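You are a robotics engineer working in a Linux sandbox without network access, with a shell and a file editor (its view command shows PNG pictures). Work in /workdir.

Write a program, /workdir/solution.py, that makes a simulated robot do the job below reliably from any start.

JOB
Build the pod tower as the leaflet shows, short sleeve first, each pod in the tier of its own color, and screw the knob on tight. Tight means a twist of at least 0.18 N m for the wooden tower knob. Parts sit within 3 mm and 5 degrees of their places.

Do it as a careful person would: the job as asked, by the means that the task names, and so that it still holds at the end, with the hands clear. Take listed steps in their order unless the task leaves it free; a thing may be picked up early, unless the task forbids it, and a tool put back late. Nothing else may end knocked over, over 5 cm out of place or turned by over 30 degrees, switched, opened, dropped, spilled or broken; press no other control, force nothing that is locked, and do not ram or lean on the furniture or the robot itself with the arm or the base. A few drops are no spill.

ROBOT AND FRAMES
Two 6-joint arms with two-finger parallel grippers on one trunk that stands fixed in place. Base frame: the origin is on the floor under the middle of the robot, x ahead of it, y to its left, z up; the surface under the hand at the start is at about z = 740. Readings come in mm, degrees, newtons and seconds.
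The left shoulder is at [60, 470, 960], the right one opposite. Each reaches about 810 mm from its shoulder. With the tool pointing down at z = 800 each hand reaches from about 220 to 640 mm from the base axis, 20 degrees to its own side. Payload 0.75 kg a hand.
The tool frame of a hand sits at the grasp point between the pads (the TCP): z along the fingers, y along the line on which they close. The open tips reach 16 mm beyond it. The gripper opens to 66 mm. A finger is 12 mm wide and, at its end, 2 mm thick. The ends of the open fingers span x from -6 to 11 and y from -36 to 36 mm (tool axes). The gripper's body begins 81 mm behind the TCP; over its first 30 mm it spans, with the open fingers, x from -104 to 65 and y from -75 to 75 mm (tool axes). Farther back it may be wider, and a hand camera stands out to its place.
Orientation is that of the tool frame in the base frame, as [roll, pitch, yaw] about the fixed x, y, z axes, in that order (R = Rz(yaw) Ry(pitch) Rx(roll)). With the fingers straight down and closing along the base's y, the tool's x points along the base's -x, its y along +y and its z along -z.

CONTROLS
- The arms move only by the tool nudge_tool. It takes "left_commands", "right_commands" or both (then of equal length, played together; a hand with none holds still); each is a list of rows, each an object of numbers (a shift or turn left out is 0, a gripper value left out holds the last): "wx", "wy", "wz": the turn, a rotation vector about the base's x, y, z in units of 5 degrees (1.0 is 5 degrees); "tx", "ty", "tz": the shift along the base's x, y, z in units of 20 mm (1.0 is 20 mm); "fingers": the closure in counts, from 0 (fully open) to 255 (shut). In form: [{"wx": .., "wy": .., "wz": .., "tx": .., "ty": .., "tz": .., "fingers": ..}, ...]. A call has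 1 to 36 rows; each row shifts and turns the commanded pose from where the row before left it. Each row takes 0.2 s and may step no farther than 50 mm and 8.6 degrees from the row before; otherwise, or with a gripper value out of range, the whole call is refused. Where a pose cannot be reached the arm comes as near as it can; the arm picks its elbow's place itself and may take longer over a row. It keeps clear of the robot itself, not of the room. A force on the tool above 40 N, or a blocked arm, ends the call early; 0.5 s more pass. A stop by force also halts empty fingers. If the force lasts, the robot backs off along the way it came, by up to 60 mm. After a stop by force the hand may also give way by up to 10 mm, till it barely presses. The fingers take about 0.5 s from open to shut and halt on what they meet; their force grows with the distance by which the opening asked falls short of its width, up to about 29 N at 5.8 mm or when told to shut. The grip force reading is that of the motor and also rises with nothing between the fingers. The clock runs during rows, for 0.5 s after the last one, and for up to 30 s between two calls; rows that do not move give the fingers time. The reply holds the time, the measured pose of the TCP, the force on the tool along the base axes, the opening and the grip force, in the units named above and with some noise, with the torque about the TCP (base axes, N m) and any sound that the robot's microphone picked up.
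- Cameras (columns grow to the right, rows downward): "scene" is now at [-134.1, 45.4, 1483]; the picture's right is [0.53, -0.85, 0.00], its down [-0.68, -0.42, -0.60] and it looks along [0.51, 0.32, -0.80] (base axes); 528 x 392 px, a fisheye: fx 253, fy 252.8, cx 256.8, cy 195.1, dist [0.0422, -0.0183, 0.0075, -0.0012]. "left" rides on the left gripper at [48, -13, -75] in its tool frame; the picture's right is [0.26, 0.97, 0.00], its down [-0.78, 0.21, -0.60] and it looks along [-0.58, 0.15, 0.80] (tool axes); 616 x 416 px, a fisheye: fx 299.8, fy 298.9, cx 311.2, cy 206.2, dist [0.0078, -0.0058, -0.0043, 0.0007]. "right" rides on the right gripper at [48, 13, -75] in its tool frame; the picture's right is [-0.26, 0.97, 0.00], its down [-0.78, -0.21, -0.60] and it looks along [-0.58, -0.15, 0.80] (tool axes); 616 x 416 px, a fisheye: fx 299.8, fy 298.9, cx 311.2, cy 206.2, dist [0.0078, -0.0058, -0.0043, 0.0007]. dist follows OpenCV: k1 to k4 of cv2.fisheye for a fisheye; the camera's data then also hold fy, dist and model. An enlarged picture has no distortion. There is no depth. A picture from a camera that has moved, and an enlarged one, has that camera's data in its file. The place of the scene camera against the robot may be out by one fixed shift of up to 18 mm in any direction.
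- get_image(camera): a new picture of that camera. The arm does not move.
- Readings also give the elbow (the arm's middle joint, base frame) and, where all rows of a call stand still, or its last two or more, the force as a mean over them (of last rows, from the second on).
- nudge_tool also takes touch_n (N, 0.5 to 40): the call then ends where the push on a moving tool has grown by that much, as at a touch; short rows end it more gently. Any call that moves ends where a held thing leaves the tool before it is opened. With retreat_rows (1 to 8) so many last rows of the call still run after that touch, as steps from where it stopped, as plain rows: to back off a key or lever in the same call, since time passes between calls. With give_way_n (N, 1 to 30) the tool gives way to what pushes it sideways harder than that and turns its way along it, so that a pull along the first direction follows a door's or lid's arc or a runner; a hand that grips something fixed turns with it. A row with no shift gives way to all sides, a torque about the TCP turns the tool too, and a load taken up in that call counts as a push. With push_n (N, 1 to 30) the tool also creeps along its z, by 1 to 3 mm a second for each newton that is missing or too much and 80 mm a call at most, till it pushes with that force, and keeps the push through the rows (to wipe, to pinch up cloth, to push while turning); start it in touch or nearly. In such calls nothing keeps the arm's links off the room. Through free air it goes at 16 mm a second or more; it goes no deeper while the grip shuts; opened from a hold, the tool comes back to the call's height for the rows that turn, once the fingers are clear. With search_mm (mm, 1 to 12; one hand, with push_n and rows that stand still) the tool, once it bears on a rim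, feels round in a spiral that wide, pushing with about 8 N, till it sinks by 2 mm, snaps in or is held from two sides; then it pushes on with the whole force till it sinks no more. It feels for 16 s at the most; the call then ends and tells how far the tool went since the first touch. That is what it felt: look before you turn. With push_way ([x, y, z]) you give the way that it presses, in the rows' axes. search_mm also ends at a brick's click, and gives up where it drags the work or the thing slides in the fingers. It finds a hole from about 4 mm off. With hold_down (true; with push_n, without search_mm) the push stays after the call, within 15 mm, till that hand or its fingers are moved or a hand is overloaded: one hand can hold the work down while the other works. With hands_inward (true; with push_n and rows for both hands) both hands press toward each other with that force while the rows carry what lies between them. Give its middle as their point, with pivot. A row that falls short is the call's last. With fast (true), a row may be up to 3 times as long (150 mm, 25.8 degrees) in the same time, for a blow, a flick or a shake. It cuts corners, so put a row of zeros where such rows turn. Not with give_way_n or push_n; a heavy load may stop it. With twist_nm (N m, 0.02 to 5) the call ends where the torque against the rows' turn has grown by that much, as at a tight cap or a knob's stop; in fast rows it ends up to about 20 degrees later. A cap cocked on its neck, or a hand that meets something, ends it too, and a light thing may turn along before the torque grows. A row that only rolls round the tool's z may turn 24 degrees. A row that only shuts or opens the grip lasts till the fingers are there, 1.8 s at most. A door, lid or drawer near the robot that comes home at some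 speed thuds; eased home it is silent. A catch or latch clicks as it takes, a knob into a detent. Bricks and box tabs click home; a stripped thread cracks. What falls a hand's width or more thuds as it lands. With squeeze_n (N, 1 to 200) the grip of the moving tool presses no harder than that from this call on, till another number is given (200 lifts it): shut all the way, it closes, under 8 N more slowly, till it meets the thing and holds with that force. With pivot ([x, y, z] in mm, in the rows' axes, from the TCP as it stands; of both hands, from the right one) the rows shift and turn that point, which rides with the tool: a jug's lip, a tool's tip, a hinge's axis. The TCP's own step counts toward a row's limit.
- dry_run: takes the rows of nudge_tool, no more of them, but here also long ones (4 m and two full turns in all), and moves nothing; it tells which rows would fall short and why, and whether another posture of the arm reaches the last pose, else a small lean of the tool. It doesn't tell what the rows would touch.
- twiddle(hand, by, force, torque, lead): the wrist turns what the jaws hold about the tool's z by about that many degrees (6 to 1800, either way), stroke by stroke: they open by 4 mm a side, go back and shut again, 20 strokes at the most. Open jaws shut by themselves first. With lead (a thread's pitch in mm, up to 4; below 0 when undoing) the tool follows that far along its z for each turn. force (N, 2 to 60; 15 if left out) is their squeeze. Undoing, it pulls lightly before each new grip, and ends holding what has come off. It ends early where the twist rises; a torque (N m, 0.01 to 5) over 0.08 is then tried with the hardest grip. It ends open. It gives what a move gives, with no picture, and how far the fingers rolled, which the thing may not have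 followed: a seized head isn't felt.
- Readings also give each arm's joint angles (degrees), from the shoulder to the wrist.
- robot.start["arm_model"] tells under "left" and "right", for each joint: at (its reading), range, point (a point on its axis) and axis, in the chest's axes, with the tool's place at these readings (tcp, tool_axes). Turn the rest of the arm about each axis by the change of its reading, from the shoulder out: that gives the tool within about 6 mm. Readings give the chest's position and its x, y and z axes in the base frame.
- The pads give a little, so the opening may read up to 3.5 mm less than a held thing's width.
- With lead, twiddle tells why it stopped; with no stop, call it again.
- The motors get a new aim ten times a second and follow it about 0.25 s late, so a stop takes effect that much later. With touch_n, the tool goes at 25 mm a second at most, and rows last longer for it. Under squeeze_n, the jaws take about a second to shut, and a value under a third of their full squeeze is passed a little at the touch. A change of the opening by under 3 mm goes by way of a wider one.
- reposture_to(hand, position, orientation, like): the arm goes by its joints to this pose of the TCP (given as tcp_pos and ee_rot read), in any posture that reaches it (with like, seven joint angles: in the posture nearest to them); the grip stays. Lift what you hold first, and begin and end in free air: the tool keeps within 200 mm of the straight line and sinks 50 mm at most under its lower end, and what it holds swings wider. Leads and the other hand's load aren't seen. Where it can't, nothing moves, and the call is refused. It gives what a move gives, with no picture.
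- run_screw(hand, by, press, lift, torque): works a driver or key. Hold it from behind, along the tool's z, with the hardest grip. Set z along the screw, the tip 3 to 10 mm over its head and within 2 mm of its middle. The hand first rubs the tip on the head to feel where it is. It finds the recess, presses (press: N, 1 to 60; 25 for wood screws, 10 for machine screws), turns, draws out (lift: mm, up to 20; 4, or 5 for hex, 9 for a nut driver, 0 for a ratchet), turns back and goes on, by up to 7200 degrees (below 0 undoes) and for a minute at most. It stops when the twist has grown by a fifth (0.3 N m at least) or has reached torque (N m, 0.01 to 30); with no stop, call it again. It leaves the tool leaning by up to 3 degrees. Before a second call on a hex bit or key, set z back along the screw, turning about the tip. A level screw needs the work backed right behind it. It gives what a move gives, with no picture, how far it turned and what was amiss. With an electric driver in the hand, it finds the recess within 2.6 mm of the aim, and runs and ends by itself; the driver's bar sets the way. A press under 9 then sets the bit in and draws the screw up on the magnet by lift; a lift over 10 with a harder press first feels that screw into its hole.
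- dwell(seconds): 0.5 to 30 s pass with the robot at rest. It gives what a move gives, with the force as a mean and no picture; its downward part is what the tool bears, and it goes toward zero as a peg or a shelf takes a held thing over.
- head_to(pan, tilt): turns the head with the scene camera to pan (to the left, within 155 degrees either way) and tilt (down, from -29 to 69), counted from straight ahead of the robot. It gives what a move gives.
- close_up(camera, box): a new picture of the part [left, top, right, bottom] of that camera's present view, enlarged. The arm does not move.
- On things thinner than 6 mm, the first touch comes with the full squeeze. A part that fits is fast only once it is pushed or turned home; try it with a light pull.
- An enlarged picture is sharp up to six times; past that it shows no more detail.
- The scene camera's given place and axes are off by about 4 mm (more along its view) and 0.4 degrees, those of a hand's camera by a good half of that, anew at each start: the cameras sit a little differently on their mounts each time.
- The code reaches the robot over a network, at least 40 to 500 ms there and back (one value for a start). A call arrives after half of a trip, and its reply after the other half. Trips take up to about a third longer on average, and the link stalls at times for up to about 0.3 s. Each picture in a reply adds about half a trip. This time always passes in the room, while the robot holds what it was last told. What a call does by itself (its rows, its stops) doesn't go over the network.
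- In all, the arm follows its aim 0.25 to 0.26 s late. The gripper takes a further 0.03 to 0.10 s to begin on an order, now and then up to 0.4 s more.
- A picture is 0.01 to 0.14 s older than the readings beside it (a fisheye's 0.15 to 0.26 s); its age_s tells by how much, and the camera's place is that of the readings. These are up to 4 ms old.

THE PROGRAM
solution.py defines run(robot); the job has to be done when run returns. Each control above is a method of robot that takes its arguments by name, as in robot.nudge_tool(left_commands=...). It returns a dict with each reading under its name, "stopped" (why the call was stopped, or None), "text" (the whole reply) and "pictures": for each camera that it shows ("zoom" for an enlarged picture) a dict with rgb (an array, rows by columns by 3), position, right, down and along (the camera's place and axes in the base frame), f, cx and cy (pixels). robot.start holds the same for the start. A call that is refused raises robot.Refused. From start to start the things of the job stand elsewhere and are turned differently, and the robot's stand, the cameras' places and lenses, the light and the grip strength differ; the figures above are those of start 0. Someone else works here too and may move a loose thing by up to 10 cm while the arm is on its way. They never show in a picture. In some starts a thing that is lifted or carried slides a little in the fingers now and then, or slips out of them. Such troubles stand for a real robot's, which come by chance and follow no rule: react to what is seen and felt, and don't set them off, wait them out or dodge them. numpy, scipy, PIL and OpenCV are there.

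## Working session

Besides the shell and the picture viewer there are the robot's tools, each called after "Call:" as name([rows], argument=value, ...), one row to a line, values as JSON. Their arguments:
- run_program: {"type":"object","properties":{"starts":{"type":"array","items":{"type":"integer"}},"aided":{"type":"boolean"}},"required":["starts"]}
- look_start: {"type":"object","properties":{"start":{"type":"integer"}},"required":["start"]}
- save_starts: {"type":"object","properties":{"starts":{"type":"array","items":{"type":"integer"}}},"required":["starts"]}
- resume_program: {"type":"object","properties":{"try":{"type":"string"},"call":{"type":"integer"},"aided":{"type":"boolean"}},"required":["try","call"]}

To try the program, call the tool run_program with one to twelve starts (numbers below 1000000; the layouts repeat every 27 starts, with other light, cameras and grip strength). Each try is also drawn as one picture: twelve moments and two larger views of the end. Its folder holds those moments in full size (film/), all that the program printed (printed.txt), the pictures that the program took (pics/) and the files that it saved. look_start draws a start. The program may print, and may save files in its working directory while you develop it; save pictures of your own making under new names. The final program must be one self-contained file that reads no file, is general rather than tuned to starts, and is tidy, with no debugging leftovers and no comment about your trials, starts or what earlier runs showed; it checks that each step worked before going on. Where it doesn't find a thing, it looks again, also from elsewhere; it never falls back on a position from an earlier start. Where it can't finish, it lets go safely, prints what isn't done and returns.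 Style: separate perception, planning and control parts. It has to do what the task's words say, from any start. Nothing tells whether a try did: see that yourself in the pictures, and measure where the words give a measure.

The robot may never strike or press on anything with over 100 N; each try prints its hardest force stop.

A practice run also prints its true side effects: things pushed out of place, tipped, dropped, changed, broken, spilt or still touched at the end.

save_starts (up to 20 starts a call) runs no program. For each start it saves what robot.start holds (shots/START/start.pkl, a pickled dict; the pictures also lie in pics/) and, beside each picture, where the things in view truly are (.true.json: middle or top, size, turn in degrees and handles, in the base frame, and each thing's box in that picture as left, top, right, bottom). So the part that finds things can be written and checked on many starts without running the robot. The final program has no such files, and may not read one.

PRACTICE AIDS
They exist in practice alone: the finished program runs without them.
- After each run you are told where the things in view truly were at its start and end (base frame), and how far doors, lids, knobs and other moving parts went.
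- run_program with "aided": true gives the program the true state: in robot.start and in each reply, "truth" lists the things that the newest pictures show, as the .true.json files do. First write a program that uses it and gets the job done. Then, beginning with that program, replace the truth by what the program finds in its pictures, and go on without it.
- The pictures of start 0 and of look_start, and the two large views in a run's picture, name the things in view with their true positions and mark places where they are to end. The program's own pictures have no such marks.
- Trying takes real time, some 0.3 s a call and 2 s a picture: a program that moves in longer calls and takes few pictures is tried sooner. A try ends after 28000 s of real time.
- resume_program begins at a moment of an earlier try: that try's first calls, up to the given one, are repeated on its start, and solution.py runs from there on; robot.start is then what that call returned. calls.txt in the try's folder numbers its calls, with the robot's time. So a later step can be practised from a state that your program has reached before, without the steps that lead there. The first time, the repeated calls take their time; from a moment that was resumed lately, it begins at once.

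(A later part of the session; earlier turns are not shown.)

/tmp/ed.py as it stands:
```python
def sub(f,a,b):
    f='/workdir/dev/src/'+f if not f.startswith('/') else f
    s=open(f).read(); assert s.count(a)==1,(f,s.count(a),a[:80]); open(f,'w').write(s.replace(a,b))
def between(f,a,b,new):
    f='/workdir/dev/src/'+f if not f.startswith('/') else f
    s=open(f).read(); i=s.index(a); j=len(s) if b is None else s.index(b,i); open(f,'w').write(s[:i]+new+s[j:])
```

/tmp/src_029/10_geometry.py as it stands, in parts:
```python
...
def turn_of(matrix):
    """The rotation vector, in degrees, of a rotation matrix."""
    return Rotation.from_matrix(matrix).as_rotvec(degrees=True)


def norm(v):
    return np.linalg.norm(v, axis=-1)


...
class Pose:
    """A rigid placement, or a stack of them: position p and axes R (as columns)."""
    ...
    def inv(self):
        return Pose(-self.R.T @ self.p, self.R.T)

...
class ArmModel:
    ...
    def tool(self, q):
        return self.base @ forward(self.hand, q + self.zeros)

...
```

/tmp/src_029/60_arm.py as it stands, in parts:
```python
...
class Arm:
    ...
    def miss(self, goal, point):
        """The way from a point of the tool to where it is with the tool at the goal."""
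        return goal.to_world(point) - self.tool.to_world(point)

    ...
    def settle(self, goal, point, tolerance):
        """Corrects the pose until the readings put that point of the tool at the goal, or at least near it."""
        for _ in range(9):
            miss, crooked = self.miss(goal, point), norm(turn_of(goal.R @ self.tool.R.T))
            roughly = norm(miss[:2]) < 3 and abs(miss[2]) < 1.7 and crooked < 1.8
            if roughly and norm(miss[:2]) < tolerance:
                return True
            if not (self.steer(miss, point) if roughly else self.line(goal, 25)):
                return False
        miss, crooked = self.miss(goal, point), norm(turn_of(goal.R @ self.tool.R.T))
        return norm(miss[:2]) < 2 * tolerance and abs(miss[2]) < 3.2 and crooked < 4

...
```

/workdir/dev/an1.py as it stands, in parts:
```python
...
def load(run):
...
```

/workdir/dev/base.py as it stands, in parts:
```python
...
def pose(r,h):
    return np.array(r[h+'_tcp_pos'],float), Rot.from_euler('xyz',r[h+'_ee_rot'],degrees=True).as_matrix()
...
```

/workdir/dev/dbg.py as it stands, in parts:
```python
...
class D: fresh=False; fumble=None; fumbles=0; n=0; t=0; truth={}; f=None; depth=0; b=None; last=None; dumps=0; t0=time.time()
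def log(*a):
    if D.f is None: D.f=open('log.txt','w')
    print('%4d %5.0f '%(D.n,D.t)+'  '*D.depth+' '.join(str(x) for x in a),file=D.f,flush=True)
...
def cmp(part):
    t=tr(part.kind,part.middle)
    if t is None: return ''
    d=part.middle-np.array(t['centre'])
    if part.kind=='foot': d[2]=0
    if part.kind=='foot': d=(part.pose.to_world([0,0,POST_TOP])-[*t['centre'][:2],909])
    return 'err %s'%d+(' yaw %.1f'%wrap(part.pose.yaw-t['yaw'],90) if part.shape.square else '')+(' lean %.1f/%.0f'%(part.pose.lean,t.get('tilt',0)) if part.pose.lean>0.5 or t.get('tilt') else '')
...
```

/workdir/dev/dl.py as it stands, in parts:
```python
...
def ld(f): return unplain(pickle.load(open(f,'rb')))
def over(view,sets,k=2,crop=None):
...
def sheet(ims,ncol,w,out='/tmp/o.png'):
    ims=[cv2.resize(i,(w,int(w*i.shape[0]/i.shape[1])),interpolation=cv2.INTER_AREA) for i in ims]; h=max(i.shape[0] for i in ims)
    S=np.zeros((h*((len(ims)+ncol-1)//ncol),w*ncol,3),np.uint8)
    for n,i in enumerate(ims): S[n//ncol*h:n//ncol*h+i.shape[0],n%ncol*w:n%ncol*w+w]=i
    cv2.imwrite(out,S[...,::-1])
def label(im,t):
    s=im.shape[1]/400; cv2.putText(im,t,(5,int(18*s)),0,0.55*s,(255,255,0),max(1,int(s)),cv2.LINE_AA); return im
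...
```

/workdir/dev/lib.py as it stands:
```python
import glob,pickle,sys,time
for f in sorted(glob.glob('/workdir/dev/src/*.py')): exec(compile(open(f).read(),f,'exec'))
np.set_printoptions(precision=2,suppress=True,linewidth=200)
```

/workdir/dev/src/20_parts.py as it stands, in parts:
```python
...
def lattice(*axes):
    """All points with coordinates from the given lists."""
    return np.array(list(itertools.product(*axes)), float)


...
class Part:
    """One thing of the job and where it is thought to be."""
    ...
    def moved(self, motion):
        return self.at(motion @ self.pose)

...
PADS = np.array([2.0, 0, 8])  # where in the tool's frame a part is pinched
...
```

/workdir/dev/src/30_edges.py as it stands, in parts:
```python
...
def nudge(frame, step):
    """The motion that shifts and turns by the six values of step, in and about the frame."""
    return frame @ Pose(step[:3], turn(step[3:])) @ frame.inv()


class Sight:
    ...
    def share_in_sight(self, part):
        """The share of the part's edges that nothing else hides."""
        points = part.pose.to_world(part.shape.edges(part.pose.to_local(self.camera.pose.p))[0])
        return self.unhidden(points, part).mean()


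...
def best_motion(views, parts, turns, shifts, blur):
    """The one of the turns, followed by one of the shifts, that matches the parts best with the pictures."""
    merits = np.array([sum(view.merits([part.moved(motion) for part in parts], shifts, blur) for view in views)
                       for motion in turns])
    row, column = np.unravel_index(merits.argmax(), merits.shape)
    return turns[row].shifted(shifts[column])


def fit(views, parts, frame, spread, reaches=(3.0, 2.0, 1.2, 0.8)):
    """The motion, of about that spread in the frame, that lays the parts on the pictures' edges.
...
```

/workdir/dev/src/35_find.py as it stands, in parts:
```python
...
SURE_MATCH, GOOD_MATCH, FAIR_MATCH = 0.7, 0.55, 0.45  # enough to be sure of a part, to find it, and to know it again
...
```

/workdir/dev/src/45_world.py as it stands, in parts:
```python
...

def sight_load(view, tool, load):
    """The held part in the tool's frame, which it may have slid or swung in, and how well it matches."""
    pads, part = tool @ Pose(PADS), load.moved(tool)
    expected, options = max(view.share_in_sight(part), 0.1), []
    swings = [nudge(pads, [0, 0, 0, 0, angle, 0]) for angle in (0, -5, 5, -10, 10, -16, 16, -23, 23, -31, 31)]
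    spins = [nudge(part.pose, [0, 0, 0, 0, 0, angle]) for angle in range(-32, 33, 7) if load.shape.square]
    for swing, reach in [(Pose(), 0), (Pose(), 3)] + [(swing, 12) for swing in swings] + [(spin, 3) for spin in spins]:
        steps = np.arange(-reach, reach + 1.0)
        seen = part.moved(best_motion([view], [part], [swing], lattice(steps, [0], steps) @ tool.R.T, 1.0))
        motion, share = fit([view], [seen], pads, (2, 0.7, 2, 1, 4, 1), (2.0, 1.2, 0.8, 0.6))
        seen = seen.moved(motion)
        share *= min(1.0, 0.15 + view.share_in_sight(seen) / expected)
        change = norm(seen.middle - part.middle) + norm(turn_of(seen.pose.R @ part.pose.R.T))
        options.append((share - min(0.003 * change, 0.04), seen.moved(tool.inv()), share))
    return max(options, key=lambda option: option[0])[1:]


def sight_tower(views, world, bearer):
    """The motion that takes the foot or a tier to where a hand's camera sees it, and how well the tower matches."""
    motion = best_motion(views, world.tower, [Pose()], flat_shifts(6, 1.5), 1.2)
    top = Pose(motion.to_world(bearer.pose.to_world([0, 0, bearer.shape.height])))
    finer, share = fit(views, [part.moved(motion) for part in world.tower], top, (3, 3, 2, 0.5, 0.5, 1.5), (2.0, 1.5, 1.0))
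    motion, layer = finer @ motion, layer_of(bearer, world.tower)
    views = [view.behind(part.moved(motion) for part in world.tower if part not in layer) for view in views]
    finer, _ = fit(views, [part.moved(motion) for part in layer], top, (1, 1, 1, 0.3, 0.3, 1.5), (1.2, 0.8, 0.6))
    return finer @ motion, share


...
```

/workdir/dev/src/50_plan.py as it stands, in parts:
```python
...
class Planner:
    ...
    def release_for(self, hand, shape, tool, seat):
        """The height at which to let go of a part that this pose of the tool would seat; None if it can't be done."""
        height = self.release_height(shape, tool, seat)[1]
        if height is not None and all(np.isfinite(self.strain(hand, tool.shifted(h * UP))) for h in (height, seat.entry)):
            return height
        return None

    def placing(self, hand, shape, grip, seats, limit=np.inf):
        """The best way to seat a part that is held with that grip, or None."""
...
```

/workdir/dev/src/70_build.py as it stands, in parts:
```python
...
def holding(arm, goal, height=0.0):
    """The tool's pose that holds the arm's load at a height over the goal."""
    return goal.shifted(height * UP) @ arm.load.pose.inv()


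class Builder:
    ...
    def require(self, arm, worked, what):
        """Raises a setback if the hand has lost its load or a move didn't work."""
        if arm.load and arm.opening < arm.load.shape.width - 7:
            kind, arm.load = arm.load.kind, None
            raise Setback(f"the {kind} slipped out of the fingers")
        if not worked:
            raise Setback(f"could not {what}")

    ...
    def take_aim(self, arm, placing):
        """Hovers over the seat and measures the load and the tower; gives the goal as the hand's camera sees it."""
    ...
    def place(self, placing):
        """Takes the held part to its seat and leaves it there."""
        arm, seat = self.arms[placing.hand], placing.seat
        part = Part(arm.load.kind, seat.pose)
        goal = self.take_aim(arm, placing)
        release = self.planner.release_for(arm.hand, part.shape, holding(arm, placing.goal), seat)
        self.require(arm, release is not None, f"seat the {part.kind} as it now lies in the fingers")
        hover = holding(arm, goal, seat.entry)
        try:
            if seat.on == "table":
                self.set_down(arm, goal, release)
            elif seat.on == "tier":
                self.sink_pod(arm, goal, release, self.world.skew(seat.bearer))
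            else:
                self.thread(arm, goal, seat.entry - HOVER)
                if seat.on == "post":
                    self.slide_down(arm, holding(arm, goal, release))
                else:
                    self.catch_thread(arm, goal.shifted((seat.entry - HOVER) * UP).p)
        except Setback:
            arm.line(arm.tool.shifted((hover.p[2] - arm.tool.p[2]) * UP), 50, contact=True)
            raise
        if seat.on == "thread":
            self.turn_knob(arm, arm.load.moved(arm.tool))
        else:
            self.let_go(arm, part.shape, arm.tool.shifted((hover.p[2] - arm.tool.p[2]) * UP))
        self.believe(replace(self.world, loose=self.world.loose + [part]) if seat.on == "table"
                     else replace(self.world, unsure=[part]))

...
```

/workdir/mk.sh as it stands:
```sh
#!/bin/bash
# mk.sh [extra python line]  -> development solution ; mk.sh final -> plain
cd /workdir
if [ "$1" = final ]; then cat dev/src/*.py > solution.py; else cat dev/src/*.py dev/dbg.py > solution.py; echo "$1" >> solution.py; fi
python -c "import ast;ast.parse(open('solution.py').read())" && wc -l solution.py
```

```bash
cd /workdir/runs; awk '$1>=322 && $1<=425' 031_start112/log.txt | cut -c1-230
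```

```text
 322   751   sight_part green pod@[439.  319.7 740. ] => 0.96 moved [ 0.5 -0.3  1.8] err [-3.6  0.4  1.8] 
 325   756   settle  => True miss [ 0.5 -0.1  0.9] 
 326   758   fingers  => 44.8 
 327   760 place Pl(left tier [374.   57.7 837. ] rel3)
 328   763   STOP stopped in row 10 (left hand): the held thing left the tool; the commanded pose is now the measured one
 328   763   NOTE heard thud
 328   763   SETBACK the green pod slipped out of the fingers
 332   768 survey  => tower 9 loose 6 missing [] | foot err [-3.2 -0.4  0. ] yaw -0.2 skews ['1.7/1.0', '1.3/1.0'] | FALLEN green pod@[485.1 303.9 754.9] lean 75 suspects 3 (7s)
 332   768 pick T(green pod@[ 394.4 -350.4  740. ] tilt20 cost1.0 Pl(right tier [374.   57.7 837. ] rel6))
 335   784   sight_part green pod@[ 394.4 -350.4  740. ] => 0.83 moved [ 0.2 -0.4  0.9] err [-2.4  0.1  0.9] 
 337   788   settle  => True miss [0.  0.2 0.8] 
 338   790   fingers  => 44.4 
 339   792 place Pl(right tier [374.   57.7 837. ] rel6)
 341   801   sight_load  => 0.87 moved [-0.4  0.7  0.4] turned [-0.8 -0.   0.3] err [-4.3  0.9  0.1] lean 1.3/0 
 341   801   sight_tower  => 0.74 tip moved [-0.9  0.4  0.2] yaw -0.1 err [-3.9  0.8  0.2] yaw -0.0 
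 343   805   settle  => True miss [-0.  -1.3  1.4] 
 344   808   lower  => True miss [-0.8  1.7  1. ] F [0.1, 0.7, 1.0] 
 347   811   glide  => True miss [-0.7 -0.2 -0.7] 
 354   822   seating  => 0.94 moved [0.  0.  0.1] yaw -0.0 err [-2.7  0.  -0.9] 
 354   822 survey  => tower 10 loose 5 missing [] | foot err [-3.4 -0.4 -0. ] yaw -0.1 skews ['1.2/1.0', '0.7/1.0'] | FALLEN green pod@[485.2 304.  754.9] lean 75 (2s)
 354   822 pick T(green pod@[485.2 304.  754.9] tilt15 cost0.9 Pl(left tier [435.8 131.2 837. ] rel6))
 357   832   sight_part green pod@[485.2 304.  754.9] => 0.87 moved [ 0.3 -1.   1.7] err [-3.   0.2  1. ] lean 75.5/77 
 359   837   settle  => True miss [-0.5 -0.7 -0.7] 
 360   838   fingers  => 44.8 
 361   841 place Pl(left tier [435.8 131.2 837. ] rel6)
 363   848   sight_load  => 0.39 moved [-10.4   0.4  11.6] turned [ -0.3 -23.4   0.2] err [ 0.5  4.5 -1.3] lean 22.9/54 
 363   848   SETBACK could not make out the green pod in the fingers
 367   856 survey  => tower 10 loose 4 missing [] | foot err [-3.4 -0.4 -0. ] yaw -0.1 skews ['1.1/1.0', '0.7/1.0'] suspects 1 (2s)
 367   856 place Pl(left tier [435.8 131.2 837. ] rel0)
 369   866   sight_load  => 0.34 moved [-12.9  -0.1   9.8] turned [ 0.1 -3.3 -0.1] err [-0.3  5.8  0.7] lean 2.9/55 
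 369   866   SETBACK could not make out the green pod in the fingers
 373   874 survey  => tower 10 loose 4 missing [] | foot err [-3.4 -0.4 -0. ] yaw -0.1 skews ['1.5/1.0', '0.7/1.0'] suspects 1 (2s)
 373   874 place Pl(left tier [368.  125.8 837. ] rel0)
 375   884   sight_load  => 0.40 moved [-12.9  -0.   -4.3] turned [-0.1 -7.   0.1] err [-22.5   4.6   7.4] lean 6.6/55 
 375   884   SETBACK could not make out the green pod in the fingers
 379   890 survey  => tower 10 loose 4 missing [] | foot err [-3.4 -0.4 -0. ] yaw -0.1 skews ['1.2/1.0', '0.7/1.0'] suspects 1 (2s)
 379   890 plan_setting_down  => Pl(left table [480. 260. 740.] rel0) 
 379   890 place Pl(left table [480. 260. 740.] rel0)
 381   900   sight_load  => 0.37 moved [-12.8  -0.   14.9] turned [ -0.1 -29.6   0.2] err [-3.2  2.7 -1.3] lean 28.9/54 
 381   900   SETBACK could not make out the green pod in the fingers
 385   907 survey  => tower 10 loose 4 missing [] | foot err [-3.4 -0.4 -0. ] yaw -0.1 skews ['1.5/1.0', '0.7/1.0'] suspects 1 (2s)
 385   907 place Pl(left tier [435.8 131.2 837. ] rel0)
 387   916   sight_load  => 0.35 moved [-14.1   0.4  17.8] turned [ -0.2 -32.1   0.1] err [-2.6 -1.1 -1.7] lean 31.8/55 
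 387   916   SETBACK could not make out the green pod in the fingers
 391   923 survey  => tower 10 loose 4 missing [] | foot err [-3.3 -0.4 -0. ] yaw -0.1 skews ['1.4/1.0', '0.6/1.0'] suspects 1 (2s)
 391   923 place Pl(left tier [435.8 131.2 837. ] rel0)
 393   932   sight_load  => 0.30 moved [-13.    0.1  11.3] turned [ -0.  -25.9  -0. ] err [-4.2  2.8 -0.9] lean 25.5/52 
 393   932   SETBACK could not make out the green pod in the fingers
 397   939 survey  => tower 10 loose 4 missing [] | foot err [-3.3 -0.4 -0. ] yaw -0.1 skews ['1.5/1.0', '0.7/1.0'] suspects 1 (2s)
 397   939 plan_setting_down  => Pl(left table [480. 260. 740.] rel0) 
 397   939 place Pl(left table [480. 260. 740.] rel0)
 399   949   sight_load  => 0.47 moved [-11.    0.6   9.6] turned [ -0.2 -33.5   0. ] err [-0.2  4.1 -1.7] lean 33.1/52 
 400   957   settle  => True miss [-1.5 -0.8 -0.8] 
 401   960     STOP stopped in row 9 (left hand): the force on the tool changed by as much as was asked; the commanded pose now lies on the row's line, as far along as the tool got
 401   960   lower  => False miss [-1.1 -0.8  5.9] F [-0.1, -0.2, 3.1] 
 401   960   SETBACK could not set the green pod down
 406   968 survey  => tower 10 loose 4 missing [] | foot err [-3.4 -0.4 -0. ] yaw -0.2 skews ['1.5/1.0', '0.8/1.0'] suspects 1 (2s)
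 406   968 place Pl(left tier [368.  125.8 837. ] rel0)
 408   977   sight_load  => 0.87 moved [-5.3 -1.2  3.3] turned [  0.6 -21.2  -0.1] err [-2.6  0.6  0.9] lean 20.8/19 
 408   977   sight_tower  => 0.81 tip moved [-0.8 -0.2  1.2] yaw -0.0 err [-4.1  0.4  1.1] yaw -0.4 
 410   984   settle  => True miss [ 0.2  0.3 -0.1] 
 411   987   lower  => True miss [-0.4 -0.6  1.8] F [0.3, 0.3, 0.7] 
 414   990   glide  => True miss [-0.1  0.2  0.7] 
 421  1000   seating  => 0.92 moved [-0.   0.2  0.1] yaw -0.0 err [-2.9 -0.1 -0.9] 
 421  1000 survey  => tower 11 loose 4 missing [] | foot err [-2.9 -0.2 -0. ] yaw -0.2 skews ['1.4/1.0', '1.1/1.0'] (2s)
 421  1000 pick T(green pod@[ 327.2 -214.7  740. ] tilt30 cost1.3 Pl(right tier [441.9  63.8 837. ] rel6))
 424  1011   sight_part green pod@[ 327.2 -214.7  740. ] => 0.91 moved [-0.  -0.4  0.5] err [-2.8 -0.1  0.5] 
```

```bash
cd /workdir/runs; awk '$1>=62 && $1<=100' 031_start111/log.txt | cut -c1-200; echo; awk '$1>=148 && $1<=165' 031_start112/log.txt | cut -c1-200; echo;  awk '$1>=470 && $1<=492' 031_start113/log.txt | cut -c1-200
```

```text
  62   196 set_up  => tower 1 loose 14 missing [] | foot err [-1.8  1.2 -0. ] yaw 0.4 skews [] (28s)
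  62   196 choose_site  => Site([410.2  57.2 740. ] None []) 
  62   196 plan_nearing  => T(knob@[ 529.4 -275.9  740. ] tilt30 cost0.7 Pl(right table [260. 180. 740.] rel0)) (5s)
  62   196 pick T(knob@[ 529.4 -275.9  740. ] tilt30 cost0.7 Pl(right table [260. 180. 740.] rel0))
  66   226   sight_part knob@[ 529.4 -275.9  740. ] => 0.90 moved [-0.   1.3 -0.7] err [-1.6  3.4 -0.7] 
  72   233   settle  => True miss [-0.5  0.3 -1. ] 
  73   234   fingers  => 32.3 
  74   237 place Pl(right table [260. 180. 740.] rel0)
  77   246   sight_load  => 0.88 moved [-0.2  0.7 -0.9] turned [-0.1 -0.2  0. ] err [-1.   2.9 -0.9] lean 0.1/1 
  78   249   settle  => True miss [ 0.8 -0.3 -1.3] 
  79   251     NOTE right hand out of reach, approached as far as the arm can row 5 (row 5: the arm would meet the robot's body; short by 4.0 mm and 0.0 degrees)
  79   251   lower  => False miss [-0.  -0.2  7.9] F [-0.1, 0.8, 1.0] 
  79   251   SETBACK could not set the knob down
  84   261 survey  => tower 1 loose 13 missing [] | foot err [-1.9  1.2 -0. ] yaw 0.3 skews [] suspects 1 (2s)
  84   261 plan_setting_down  => Pl(right table [280.  40. 740.] rel0) 
  84   261 place Pl(right table [280.  40. 740.] rel0)
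  86   270   sight_load  => 0.90 moved [-0.3  0.3 -0.1] turned [0. 0. 0.] err [-1.3  2.2 -0.8] lean 0.0/1 
  89   275   settle  => True miss [-0.9  0.8  0.9] 
  91   279   lower  => True miss [1.9 1.  0.7] F [-1.9, -3.6, 1.2] 
  98   289 survey  => tower 1 loose 14 missing [] | foot err [-1.9  1.2 -0. ] yaw 0.3 skews [] suspects 2 
  98   289 choose_site  => Site([410.1  57.2 740. ] None []) 
  98   289 plan_nearing  => T(knob@[283.3  40.6 740. ] tilt0 cost0.1 Pl(left table [400. 380. 740.] rel0)) (11s)
  98   289 pick T(knob@[283.3  40.6 740. ] tilt0 cost0.1 Pl(left table [400. 380. 740.] rel0))

 155   400   settle  => False miss [ 1.3 -1.6  1.6] 
 158   404   SETBACK could not grip the red pod
 162   411 survey  => tower 3 loose 12 missing [] | foot err [-3.  -0.1  0. ] yaw -0.0 skews ['0.1/0.0'] (2s)
 162   411 pick T(red pod@[535.1 379.3 740. ] tilt30 cost1.0 Pl(left tier [436.5 131.3 759. ] rel6))
 165   423   sight_part red pod@[535.1 379.3 740. ] => 0.78 moved [ 1.  -0.4  1.7] err [-2.9  0.8  1.7] 

 470  1100   sight_part ferrule@[ 400.1 -274.1  740. ] => 0.98 moved [-3.3  1.3 -2.8] err [-2.2  3.2 -2.8] 
 480  1112   settle  => False miss [-1.5  1.7 -0.1] 
 483  1117   SETBACK could not grip the ferrule
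 487  1125 survey  => tower 13 loose 2 missing [] | foot err [ 0.   1.3 -0. ] yaw -0.4 skews ['-2.5/-3.0', '-2.6/-4.0'] (2s)
 487  1125 pick T(ferrule@[ 400.2 -274.   740. ] tilt30 cost0.6 Pl(right post [382.   86.3 884. ] rel0))
 490  1135   sight_part ferrule@[ 400.2 -274.   740. ] => 0.96 moved [ 0.8 -1.5 -2.2] err [ 1.9  0.5 -2.2] 
```

```bash
cd /workdir/runs/031_start112; ls load_03* load_04* | head -20; cat > /tmp/a.py <<'E'
exec(open('/workdir/dev/dl.py').read())
ims=[]
for n in (363,381,399,408):
    (view,tool,load),(seen,m),truth=ld('/workdir/runs/031_start112/load_%04d.pkl'%n)
    ims.append(label(over(view,[([load.moved(tool)],(255,0,0)),([seen.moved(tool)],(0,255,255))],2,120),'%d %.2f'%(n,m)))
    print(n,load.pose.p,load.middle,load.pose.R[:,2],tool.R[:,2])
sheet(ims,2,600)
E
python /tmp/a.py
```

```text
load_0307.pkl
load_0341.pkl
load_0363.pkl
load_0369.pkl
load_0375.pkl
load_0381.pkl
load_0387.pkl
load_0393.pkl
load_0399.pkl
load_0408.pkl
load_0431.pkl
load_0459.pkl
load_0487.pkl
load_0496.pkl
363 [37.9  0.1 31.2] [18.8  0.  20.3] [-0.9 -0.  -0.5] [-0.6 -0.7 -0.5]
381 [37.9  0.1 31.2] [18.8  0.  20.3] [-0.9 -0.  -0.5] [-0.  -0.9 -0.5]
399 [37.9  0.1 31.2] [18.8  0.  20.3] [-0.9 -0.  -0.5] [-0.4 -0.7 -0.5]
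408 [17.8  0.7 49.5] [ 7.8  0.6 29.9] [-0.5 -0.  -0.9] [ 0.4  0.  -0.9]
```

View /tmp/o.png

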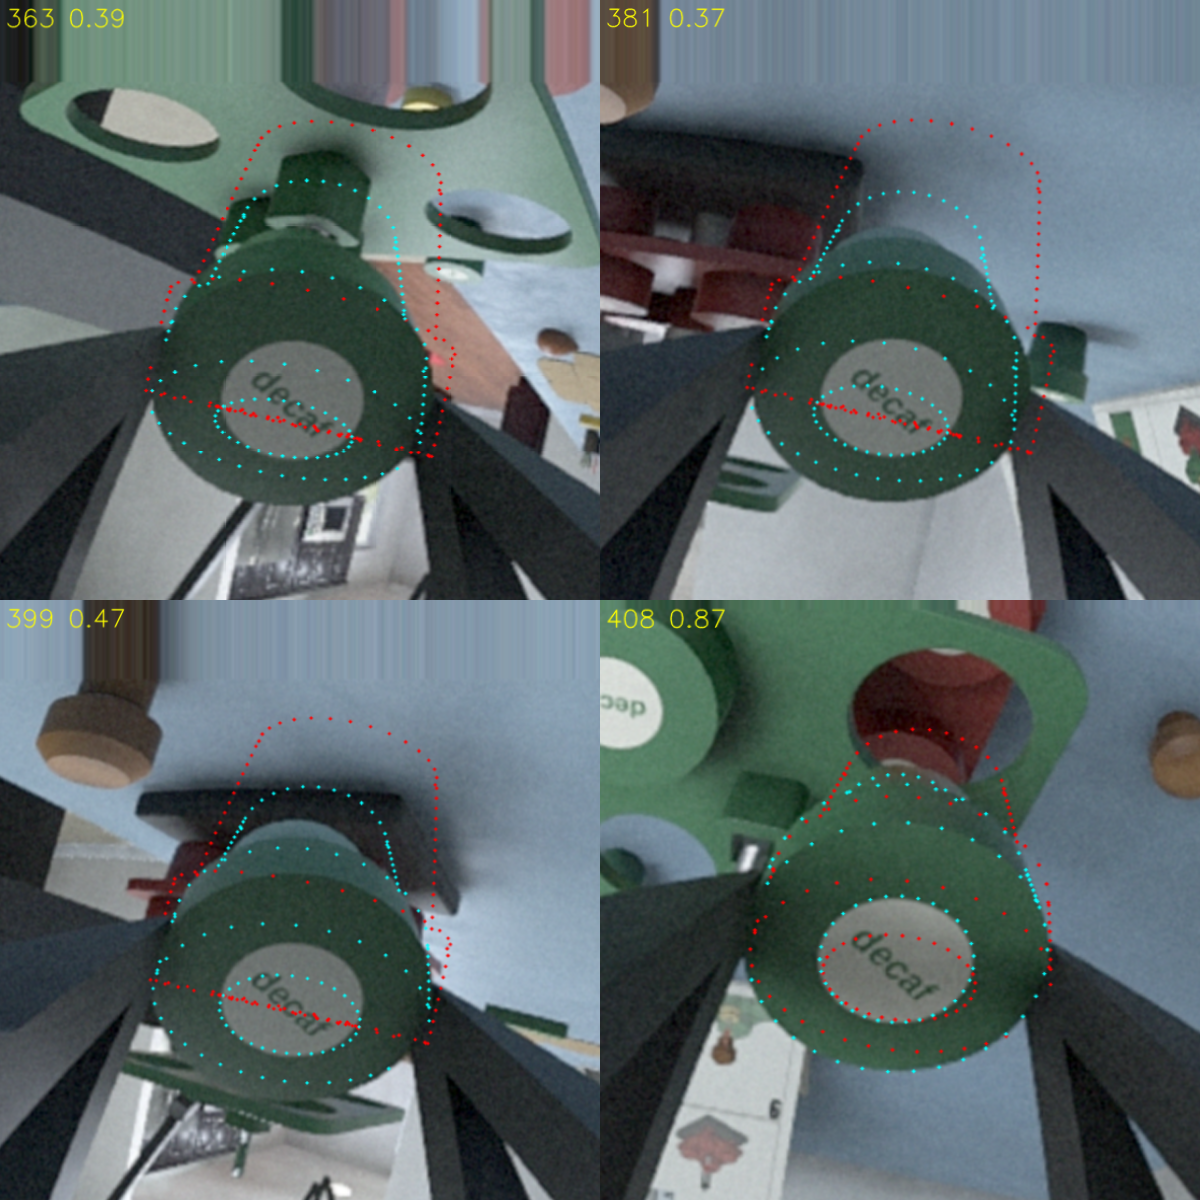

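```bash
cd /workdir/runs; grep -h "robot's body" 02[5-9]*/log.txt 03*/log.txt | wc -l; grep -l "robot's body" 02[5-9]*/log.txt 03*/log.txt; grep -h "settle  => False" 02[5-9]*/log.txt 03*/log.txt | cut -c1-80; grep -h "settle  => True" 02[5-9]*/log.txt 03*/log.txt | wc -l; grep -h "sight_load" 02[7-9]*/log.txt 03*/log.txt | awk '{print int($5*20)/20}' | sort -n | uniq -c | tr '\n' ';'
cat > /tmp/a.py <<'E'
exec(open('/workdir/dev/dl.py').read())
for run,a,b in (('031_start112',144,156),('031_start113',470,481)):
    M=pickle.load(open('/workdir/runs/%s/moves.pkl'%run,'rb'))
    for n,hand,q0,path,aim,slack,q,*_ in M:
        if a<=n<=b and len(path): print(n,hand,len(path),'want',np.round(path[-1]-q0,2).tolist(),'got',np.round(q-q0,2).tolist(), np.round(q,0).tolist())
E
python /tmp/a.py
```

```text
4
025_start3/log.txt
029_start4/log.txt
030_start100/log.txt
031_start111/log.txt
 179   456   settle  => False miss [ 0.3 -0.6 -0.2] 
 618  1364     settle  => False miss [-0.1  0.1 -2.9] 
 742  1624     settle  => False miss [ 1.3 -1.  -0.7] 
 155   400   settle  => False miss [ 1.3 -1.6  1.6] 
 480  1112   settle  => False miss [-1.5  1.7 -0.1] 
815
      2 0.25;      3 0.3;      3 0.35;      1 0.4;      1 0.45;      1 0.55;      2 0.65;     17 0.7;     35 0.75;     42 0.8;    122 0.85;    125 0.9;     56 0.95;      1 1;144 right 27 want [56.77, 65.02, -29.71, -18.68, -9.16, 165.58] got [56.63, 65.59, -30.98, -18.5, -8.97, 165.2] [39.0, 41.0, 79.0, -19.0, 85.0, 147.0]
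146 right 8 want [-1.26, 0.54, 6.72, -1.12, -6.69, 1.28] got [-1.24, 0.22, 7.17, -1.06, -6.96, 1.4] [37.0, 41.0, 86.0, -20.0, 78.0, 149.0]
147 right 2 want [-0.22, 0.54, 0.22, -0.2, -0.63, 0.02] got [-0.19, 0.78, 0.57, -0.34, -0.59, 0.1] [37.0, 42.0, 87.0, -20.0, 78.0, 149.0]
148 right 1 want [-0.03, -0.24, -0.35, 0.14, -0.04, -0.09] got [-0.18, 0.07, -1.5, 0.22, 0.12, -0.08] [37.0, 42.0, 85.0, -20.0, 78.0, 149.0]
149 right 2 want [0.15, -0.31, 1.15, -0.08, -0.16, -0.01] got [0.03, -0.25, 1.53, -0.17, -0.2, 0.06] [37.0, 42.0, 87.0, -20.0, 78.0, 149.0]
150 right 1 want [0.0, 0.0, -0.0, 0.24, -0.77, 0.04] got [0.02, -0.12, 0.19, 0.11, -0.34, -0.24] [37.0, 42.0, 87.0, -20.0, 77.0, 149.0]
151 right 1 want [0.1, 0.06, -0.57, -0.03, 0.38, 0.18] got [0.12, -0.05, -0.67, 0.19, -0.19, 0.34] [37.0, 42.0, 86.0, -20.0, 77.0, 149.0]
152 right 1 want [0.0, 0.0, -0.0, -0.2, 0.77, -0.08] got [0.2, 0.07, -0.12, -0.36, 0.54, -0.03] [37.0, 42.0, 86.0, -20.0, 78.0, 149.0]
153 right 1 want [0.0, 0.0, -0.0, -0.23, 0.58, -0.01] got [0.01, 0.02, -0.03, -0.03, 0.46, 0.01] [37.0, 42.0, 86.0, -20.0, 78.0, 149.0]
154 right 1 want [0.0, 0.0, -0.0, -0.21, 0.21, 0.09] got [-0.01, -0.0, -0.04, -0.04, 0.48, -0.01] [37.0, 42.0, 86.0, -20.0, 79.0, 149.0]
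155 right 1 want [-0.21, 0.03, 0.28, 0.21, -0.91, -0.13] got [-0.38, 0.07, -0.04, -0.01, -0.39, -0.14] [37.0, 42.0, 86.0, -20.0, 78.0, 149.0]
156 right 1 want [0.0, 0.0, 0.0, 0.0, 0.0, 0.0] got [-0.01, -0.08, 0.22, -0.02, -0.13, 0.04] [37.0, 42.0, 86.0, -20.0, 78.0, 149.0]
471 right 9 want [2.25, 1.95, 7.67, 1.9, -9.16, -1.19] got [2.32, 2.01, 7.3, 1.78, -8.91, -1.16] [22.0, 43.0, 89.0, 16.0, 74.0, -150.0]
472 right 2 want [0.2, 0.36, 1.17, 0.35, -1.47, -0.23] got [0.0, 0.47, 1.02, 0.43, -1.24, -0.46] [22.0, 43.0, 90.0, 17.0, 72.0, -150.0]
473 right 1 want [0.0, -0.0, 0.0, 0.26, 0.1, -0.18] got [-0.19, 0.01, 0.07, 0.34, -0.03, -0.21] [21.0, 43.0, 90.0, 17.0, 72.0, -151.0]
474 right 1 want [-0.0, 0.0, -0.0, 0.31, 0.13, -0.21] got [-0.04, 0.02, -0.04, 0.08, 0.08, -0.14] [21.0, 43.0, 90.0, 17.0, 72.0, -151.0]
475 right 1 want [0.0, -0.0, -0.0, 0.3, 0.13, -0.21] got [-0.01, -0.03, 0.06, 0.04, -0.06, -0.12] [21.0, 43.0, 90.0, 17.0, 72.0, -151.0]
476 right 1 want [0.0, 0.0, -0.0, 0.3, 0.1, -0.21] got [0.11, 0.04, 0.03, 0.82, 0.3, -0.28] [21.0, 43.0, 90.0, 18.0, 73.0, -151.0]
477 right 1 want [0.0, -0.0, -0.0, -0.63, -0.34, 0.4] got [0.18, 0.06, -0.03, -0.38, -0.05, 0.44] [22.0, 43.0, 90.0, 18.0, 73.0, -151.0]
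478 right 1 want [-0.0, -0.0, 0.0, -0.61, -0.44, 0.37] got [0.19, -0.06, 0.03, -0.34, -0.12, 0.45] [22.0, 43.0, 90.0, 17.0, 72.0, -150.0]
479 right 1 want [-0.0, 0.0, -0.0, -0.63, -0.46, 0.38] got [0.18, -0.01, -0.1, -0.45, -0.03, -0.18] [22.0, 43.0, 90.0, 17.0, 72.0, -150.0]
480 right 1 want [-0.0, -0.0, -0.0, -0.57, -0.38, 0.35] got [0.09, -0.06, 0.03, -0.2, -0.11, -0.1] [22.0, 43.0, 90.0, 17.0, 72.0, -151.0]
481 right 1 want [0.0, 0.0, 0.0, 0.0, 0.0, 0.0] got [0.02, 0.0, -0.03, -0.04, 0.04, -0.05] [22.0, 43.0, 90.0, 17.0, 72.0, -151.0]
```

```bash
cd /workdir; cat > /tmp/e.py <<'E'
exec(open('/tmp/ed.py').read())
between('45_world.py','def sight_load','def sight_tower','''def sight_load(view, tool, load):
    """The held part in the tool's frame, which it may have slid or swung in, and how well it matches."""
    pads, part = tool @ Pose(PADS), load.moved(tool)
    expected, options = max(view.share_in_sight(part), 0.1), []
    near, far = ([(nudge(pads, [0, 0, 0, 0, side * angle, 0]), 12) for angle in angles for side in (-1, 1)]
                 for angles in ((5, 10, 16, 23, 31), range(40, 91, 10)))
    spins = [(nudge(part.pose, [0, 0, 0, 0, 0, angle]), 3) for angle in range(-32, 33, 7) if load.shape.square]
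    for guesses in ([(Pose(), reach) for reach in (0, 3, 12)] + near + spins, far):
        for swing, reach in guesses:
            steps = np.arange(-reach, reach + 1.0)
            seen = part.moved(best_motion([view], [part], [swing], lattice(steps, [0], steps) @ tool.R.T, 1.0))
            motion, share = fit([view], [seen], pads, (2, 0.7, 2, 1, 4, 1), (2.0, 1.2, 0.8, 0.6))
            seen = seen.moved(motion)
            share *= min(1.0, 0.15 + view.share_in_sight(seen) / expected)
            change = norm(seen.middle - part.middle) + norm(turn_of(seen.pose.R @ part.pose.R.T))
            options.append((share - min(0.003 * change, 0.04), seen.moved(tool.inv()), share))
        if max(share for _, _, share in options) > SURE_MATCH:
            break
    return max(options, key=lambda option: option[0])[1:]


''')
sub('60_arm.py','return norm(miss[:2]) < 2 * tolerance and','return norm(miss[:2]) < tolerance + 2 and')
E
python /tmp/e.py; cat dev/lib.py | head -20; cat > /tmp/a.py <<'E'
exec(open('/workdir/dev/dl.py').read())
import re
for f in sorted(glob.glob('/workdir/runs/02[7-9]*/log.txt')+glob.glob('/workdir/runs/03*/log.txt')):
    for l in open(f):
        m=re.match(r'\s*(\d+).*sight_load  => ([\d.]+)',l)
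        if m and float(m[2])<0.72:
            p=os.path.dirname(f)+'/load_%04d.pkl'%int(m[1])
            if not os.path.exists(p): continue
            (view,tool,load),(s0,m0),D.truth=ld(p)
            s,m1=sight_load(view,tool,load)
            print(p[14:],load.kind,'%.2f'%m0,cmp(s0.moved(tool)),'-> %.2f'%m1,cmp(s.moved(tool)))
E
python /tmp/a.py
```

```text
import glob,pickle,sys,time
for f in sorted(glob.glob('/workdir/dev/src/*.py')): exec(compile(open(f).read(),f,'exec'))
np.set_printoptions(precision=2,suppress=True,linewidth=200)
027_start6/load_0165.pkl red tier 0.69 err [-2.8 -2.7  1. ] yaw -0.2 -> 0.69 err [-2.8 -2.7  1. ] yaw -0.2
031_start108/load_0208.pkl red tier 0.69 err [-0.5  0.5  1.1] yaw -0.5 -> 0.69 err [-0.5  0.5  1.1] yaw -0.5
031_start108/load_0366.pkl green tier 0.71 err [-1.6  0.7  0.9] yaw -0.4 -> 0.71 err [-1.6  0.7  0.9] yaw -0.4
031_start112/load_0363.pkl green pod 0.39 err [ 0.5  4.5 -1.3] lean 22.9/54 -> 0.91 err [-4.  -0.5  1.9] lean 56.2/54
031_start112/load_0369.pkl green pod 0.34 err [-0.3  5.8  0.7] lean 2.9/55 -> 0.87 err [-3.2 -0.7  1.2] lean 56.6/55
031_start112/load_0375.pkl green pod 0.40 err [-22.5   4.6   7.4] lean 6.6/55 -> 0.88 err [-3.5  0.4  0.5] lean 56.3/55
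031_start112/load_0381.pkl green pod 0.37 err [-3.2  2.7 -1.3] lean 28.9/54 -> 0.96 err [-3.1 -0.4  1.4] lean 55.7/54
031_start112/load_0387.pkl green pod 0.35 err [-2.6 -1.1 -1.7] lean 31.8/55 -> 0.94 err [-3.3 -1.   1. ] lean 56.3/55
031_start112/load_0393.pkl green pod 0.30 err [-4.2  2.8 -0.9] lean 25.5/52 -> 0.91 err [-3.5 -0.1  1.4] lean 54.4/52
031_start112/load_0399.pkl green pod 0.47 err [-0.2  4.1 -1.7] lean 33.1/52 -> 0.88 err [-2.4  1.1  0.6] lean 51.0/52
```

```bash
cd /workdir; cat > /tmp/e.py <<'E'
exec(open('/tmp/ed.py').read())
sub('70_build.py','''        part = Part(arm.load.kind, seat.pose)
        goal = self.take_aim(arm, placing)
        release = self.planner.release_for(arm.hand, part.shape, holding(arm, placing.goal), seat)
        self.require(arm, release is not None, f"seat the {part.kind} as it now lies in the fingers")
''','''        part, planned = Part(arm.load.kind, seat.pose), arm.load.pose
        goal = self.take_aim(arm, placing)
        release = self.planner.release_for(arm.hand, part.shape, holding(arm, placing.goal), seat)
        swing = norm(turn_of(arm.load.pose.R @ planned.R.T))
        self.require(arm, release is not None and swing < 25, f"seat the {part.kind} as it now lies in the fingers")
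''')
E
python /tmp/e.py; ./mk.sh "LIMIT=3200;AIMED={'pod':0.3,'sleeve':0.4,'tier':0.3,'knob':0.5,'ferrule':0.5};MAXF=4"
```

```text
2570 solution.py
```

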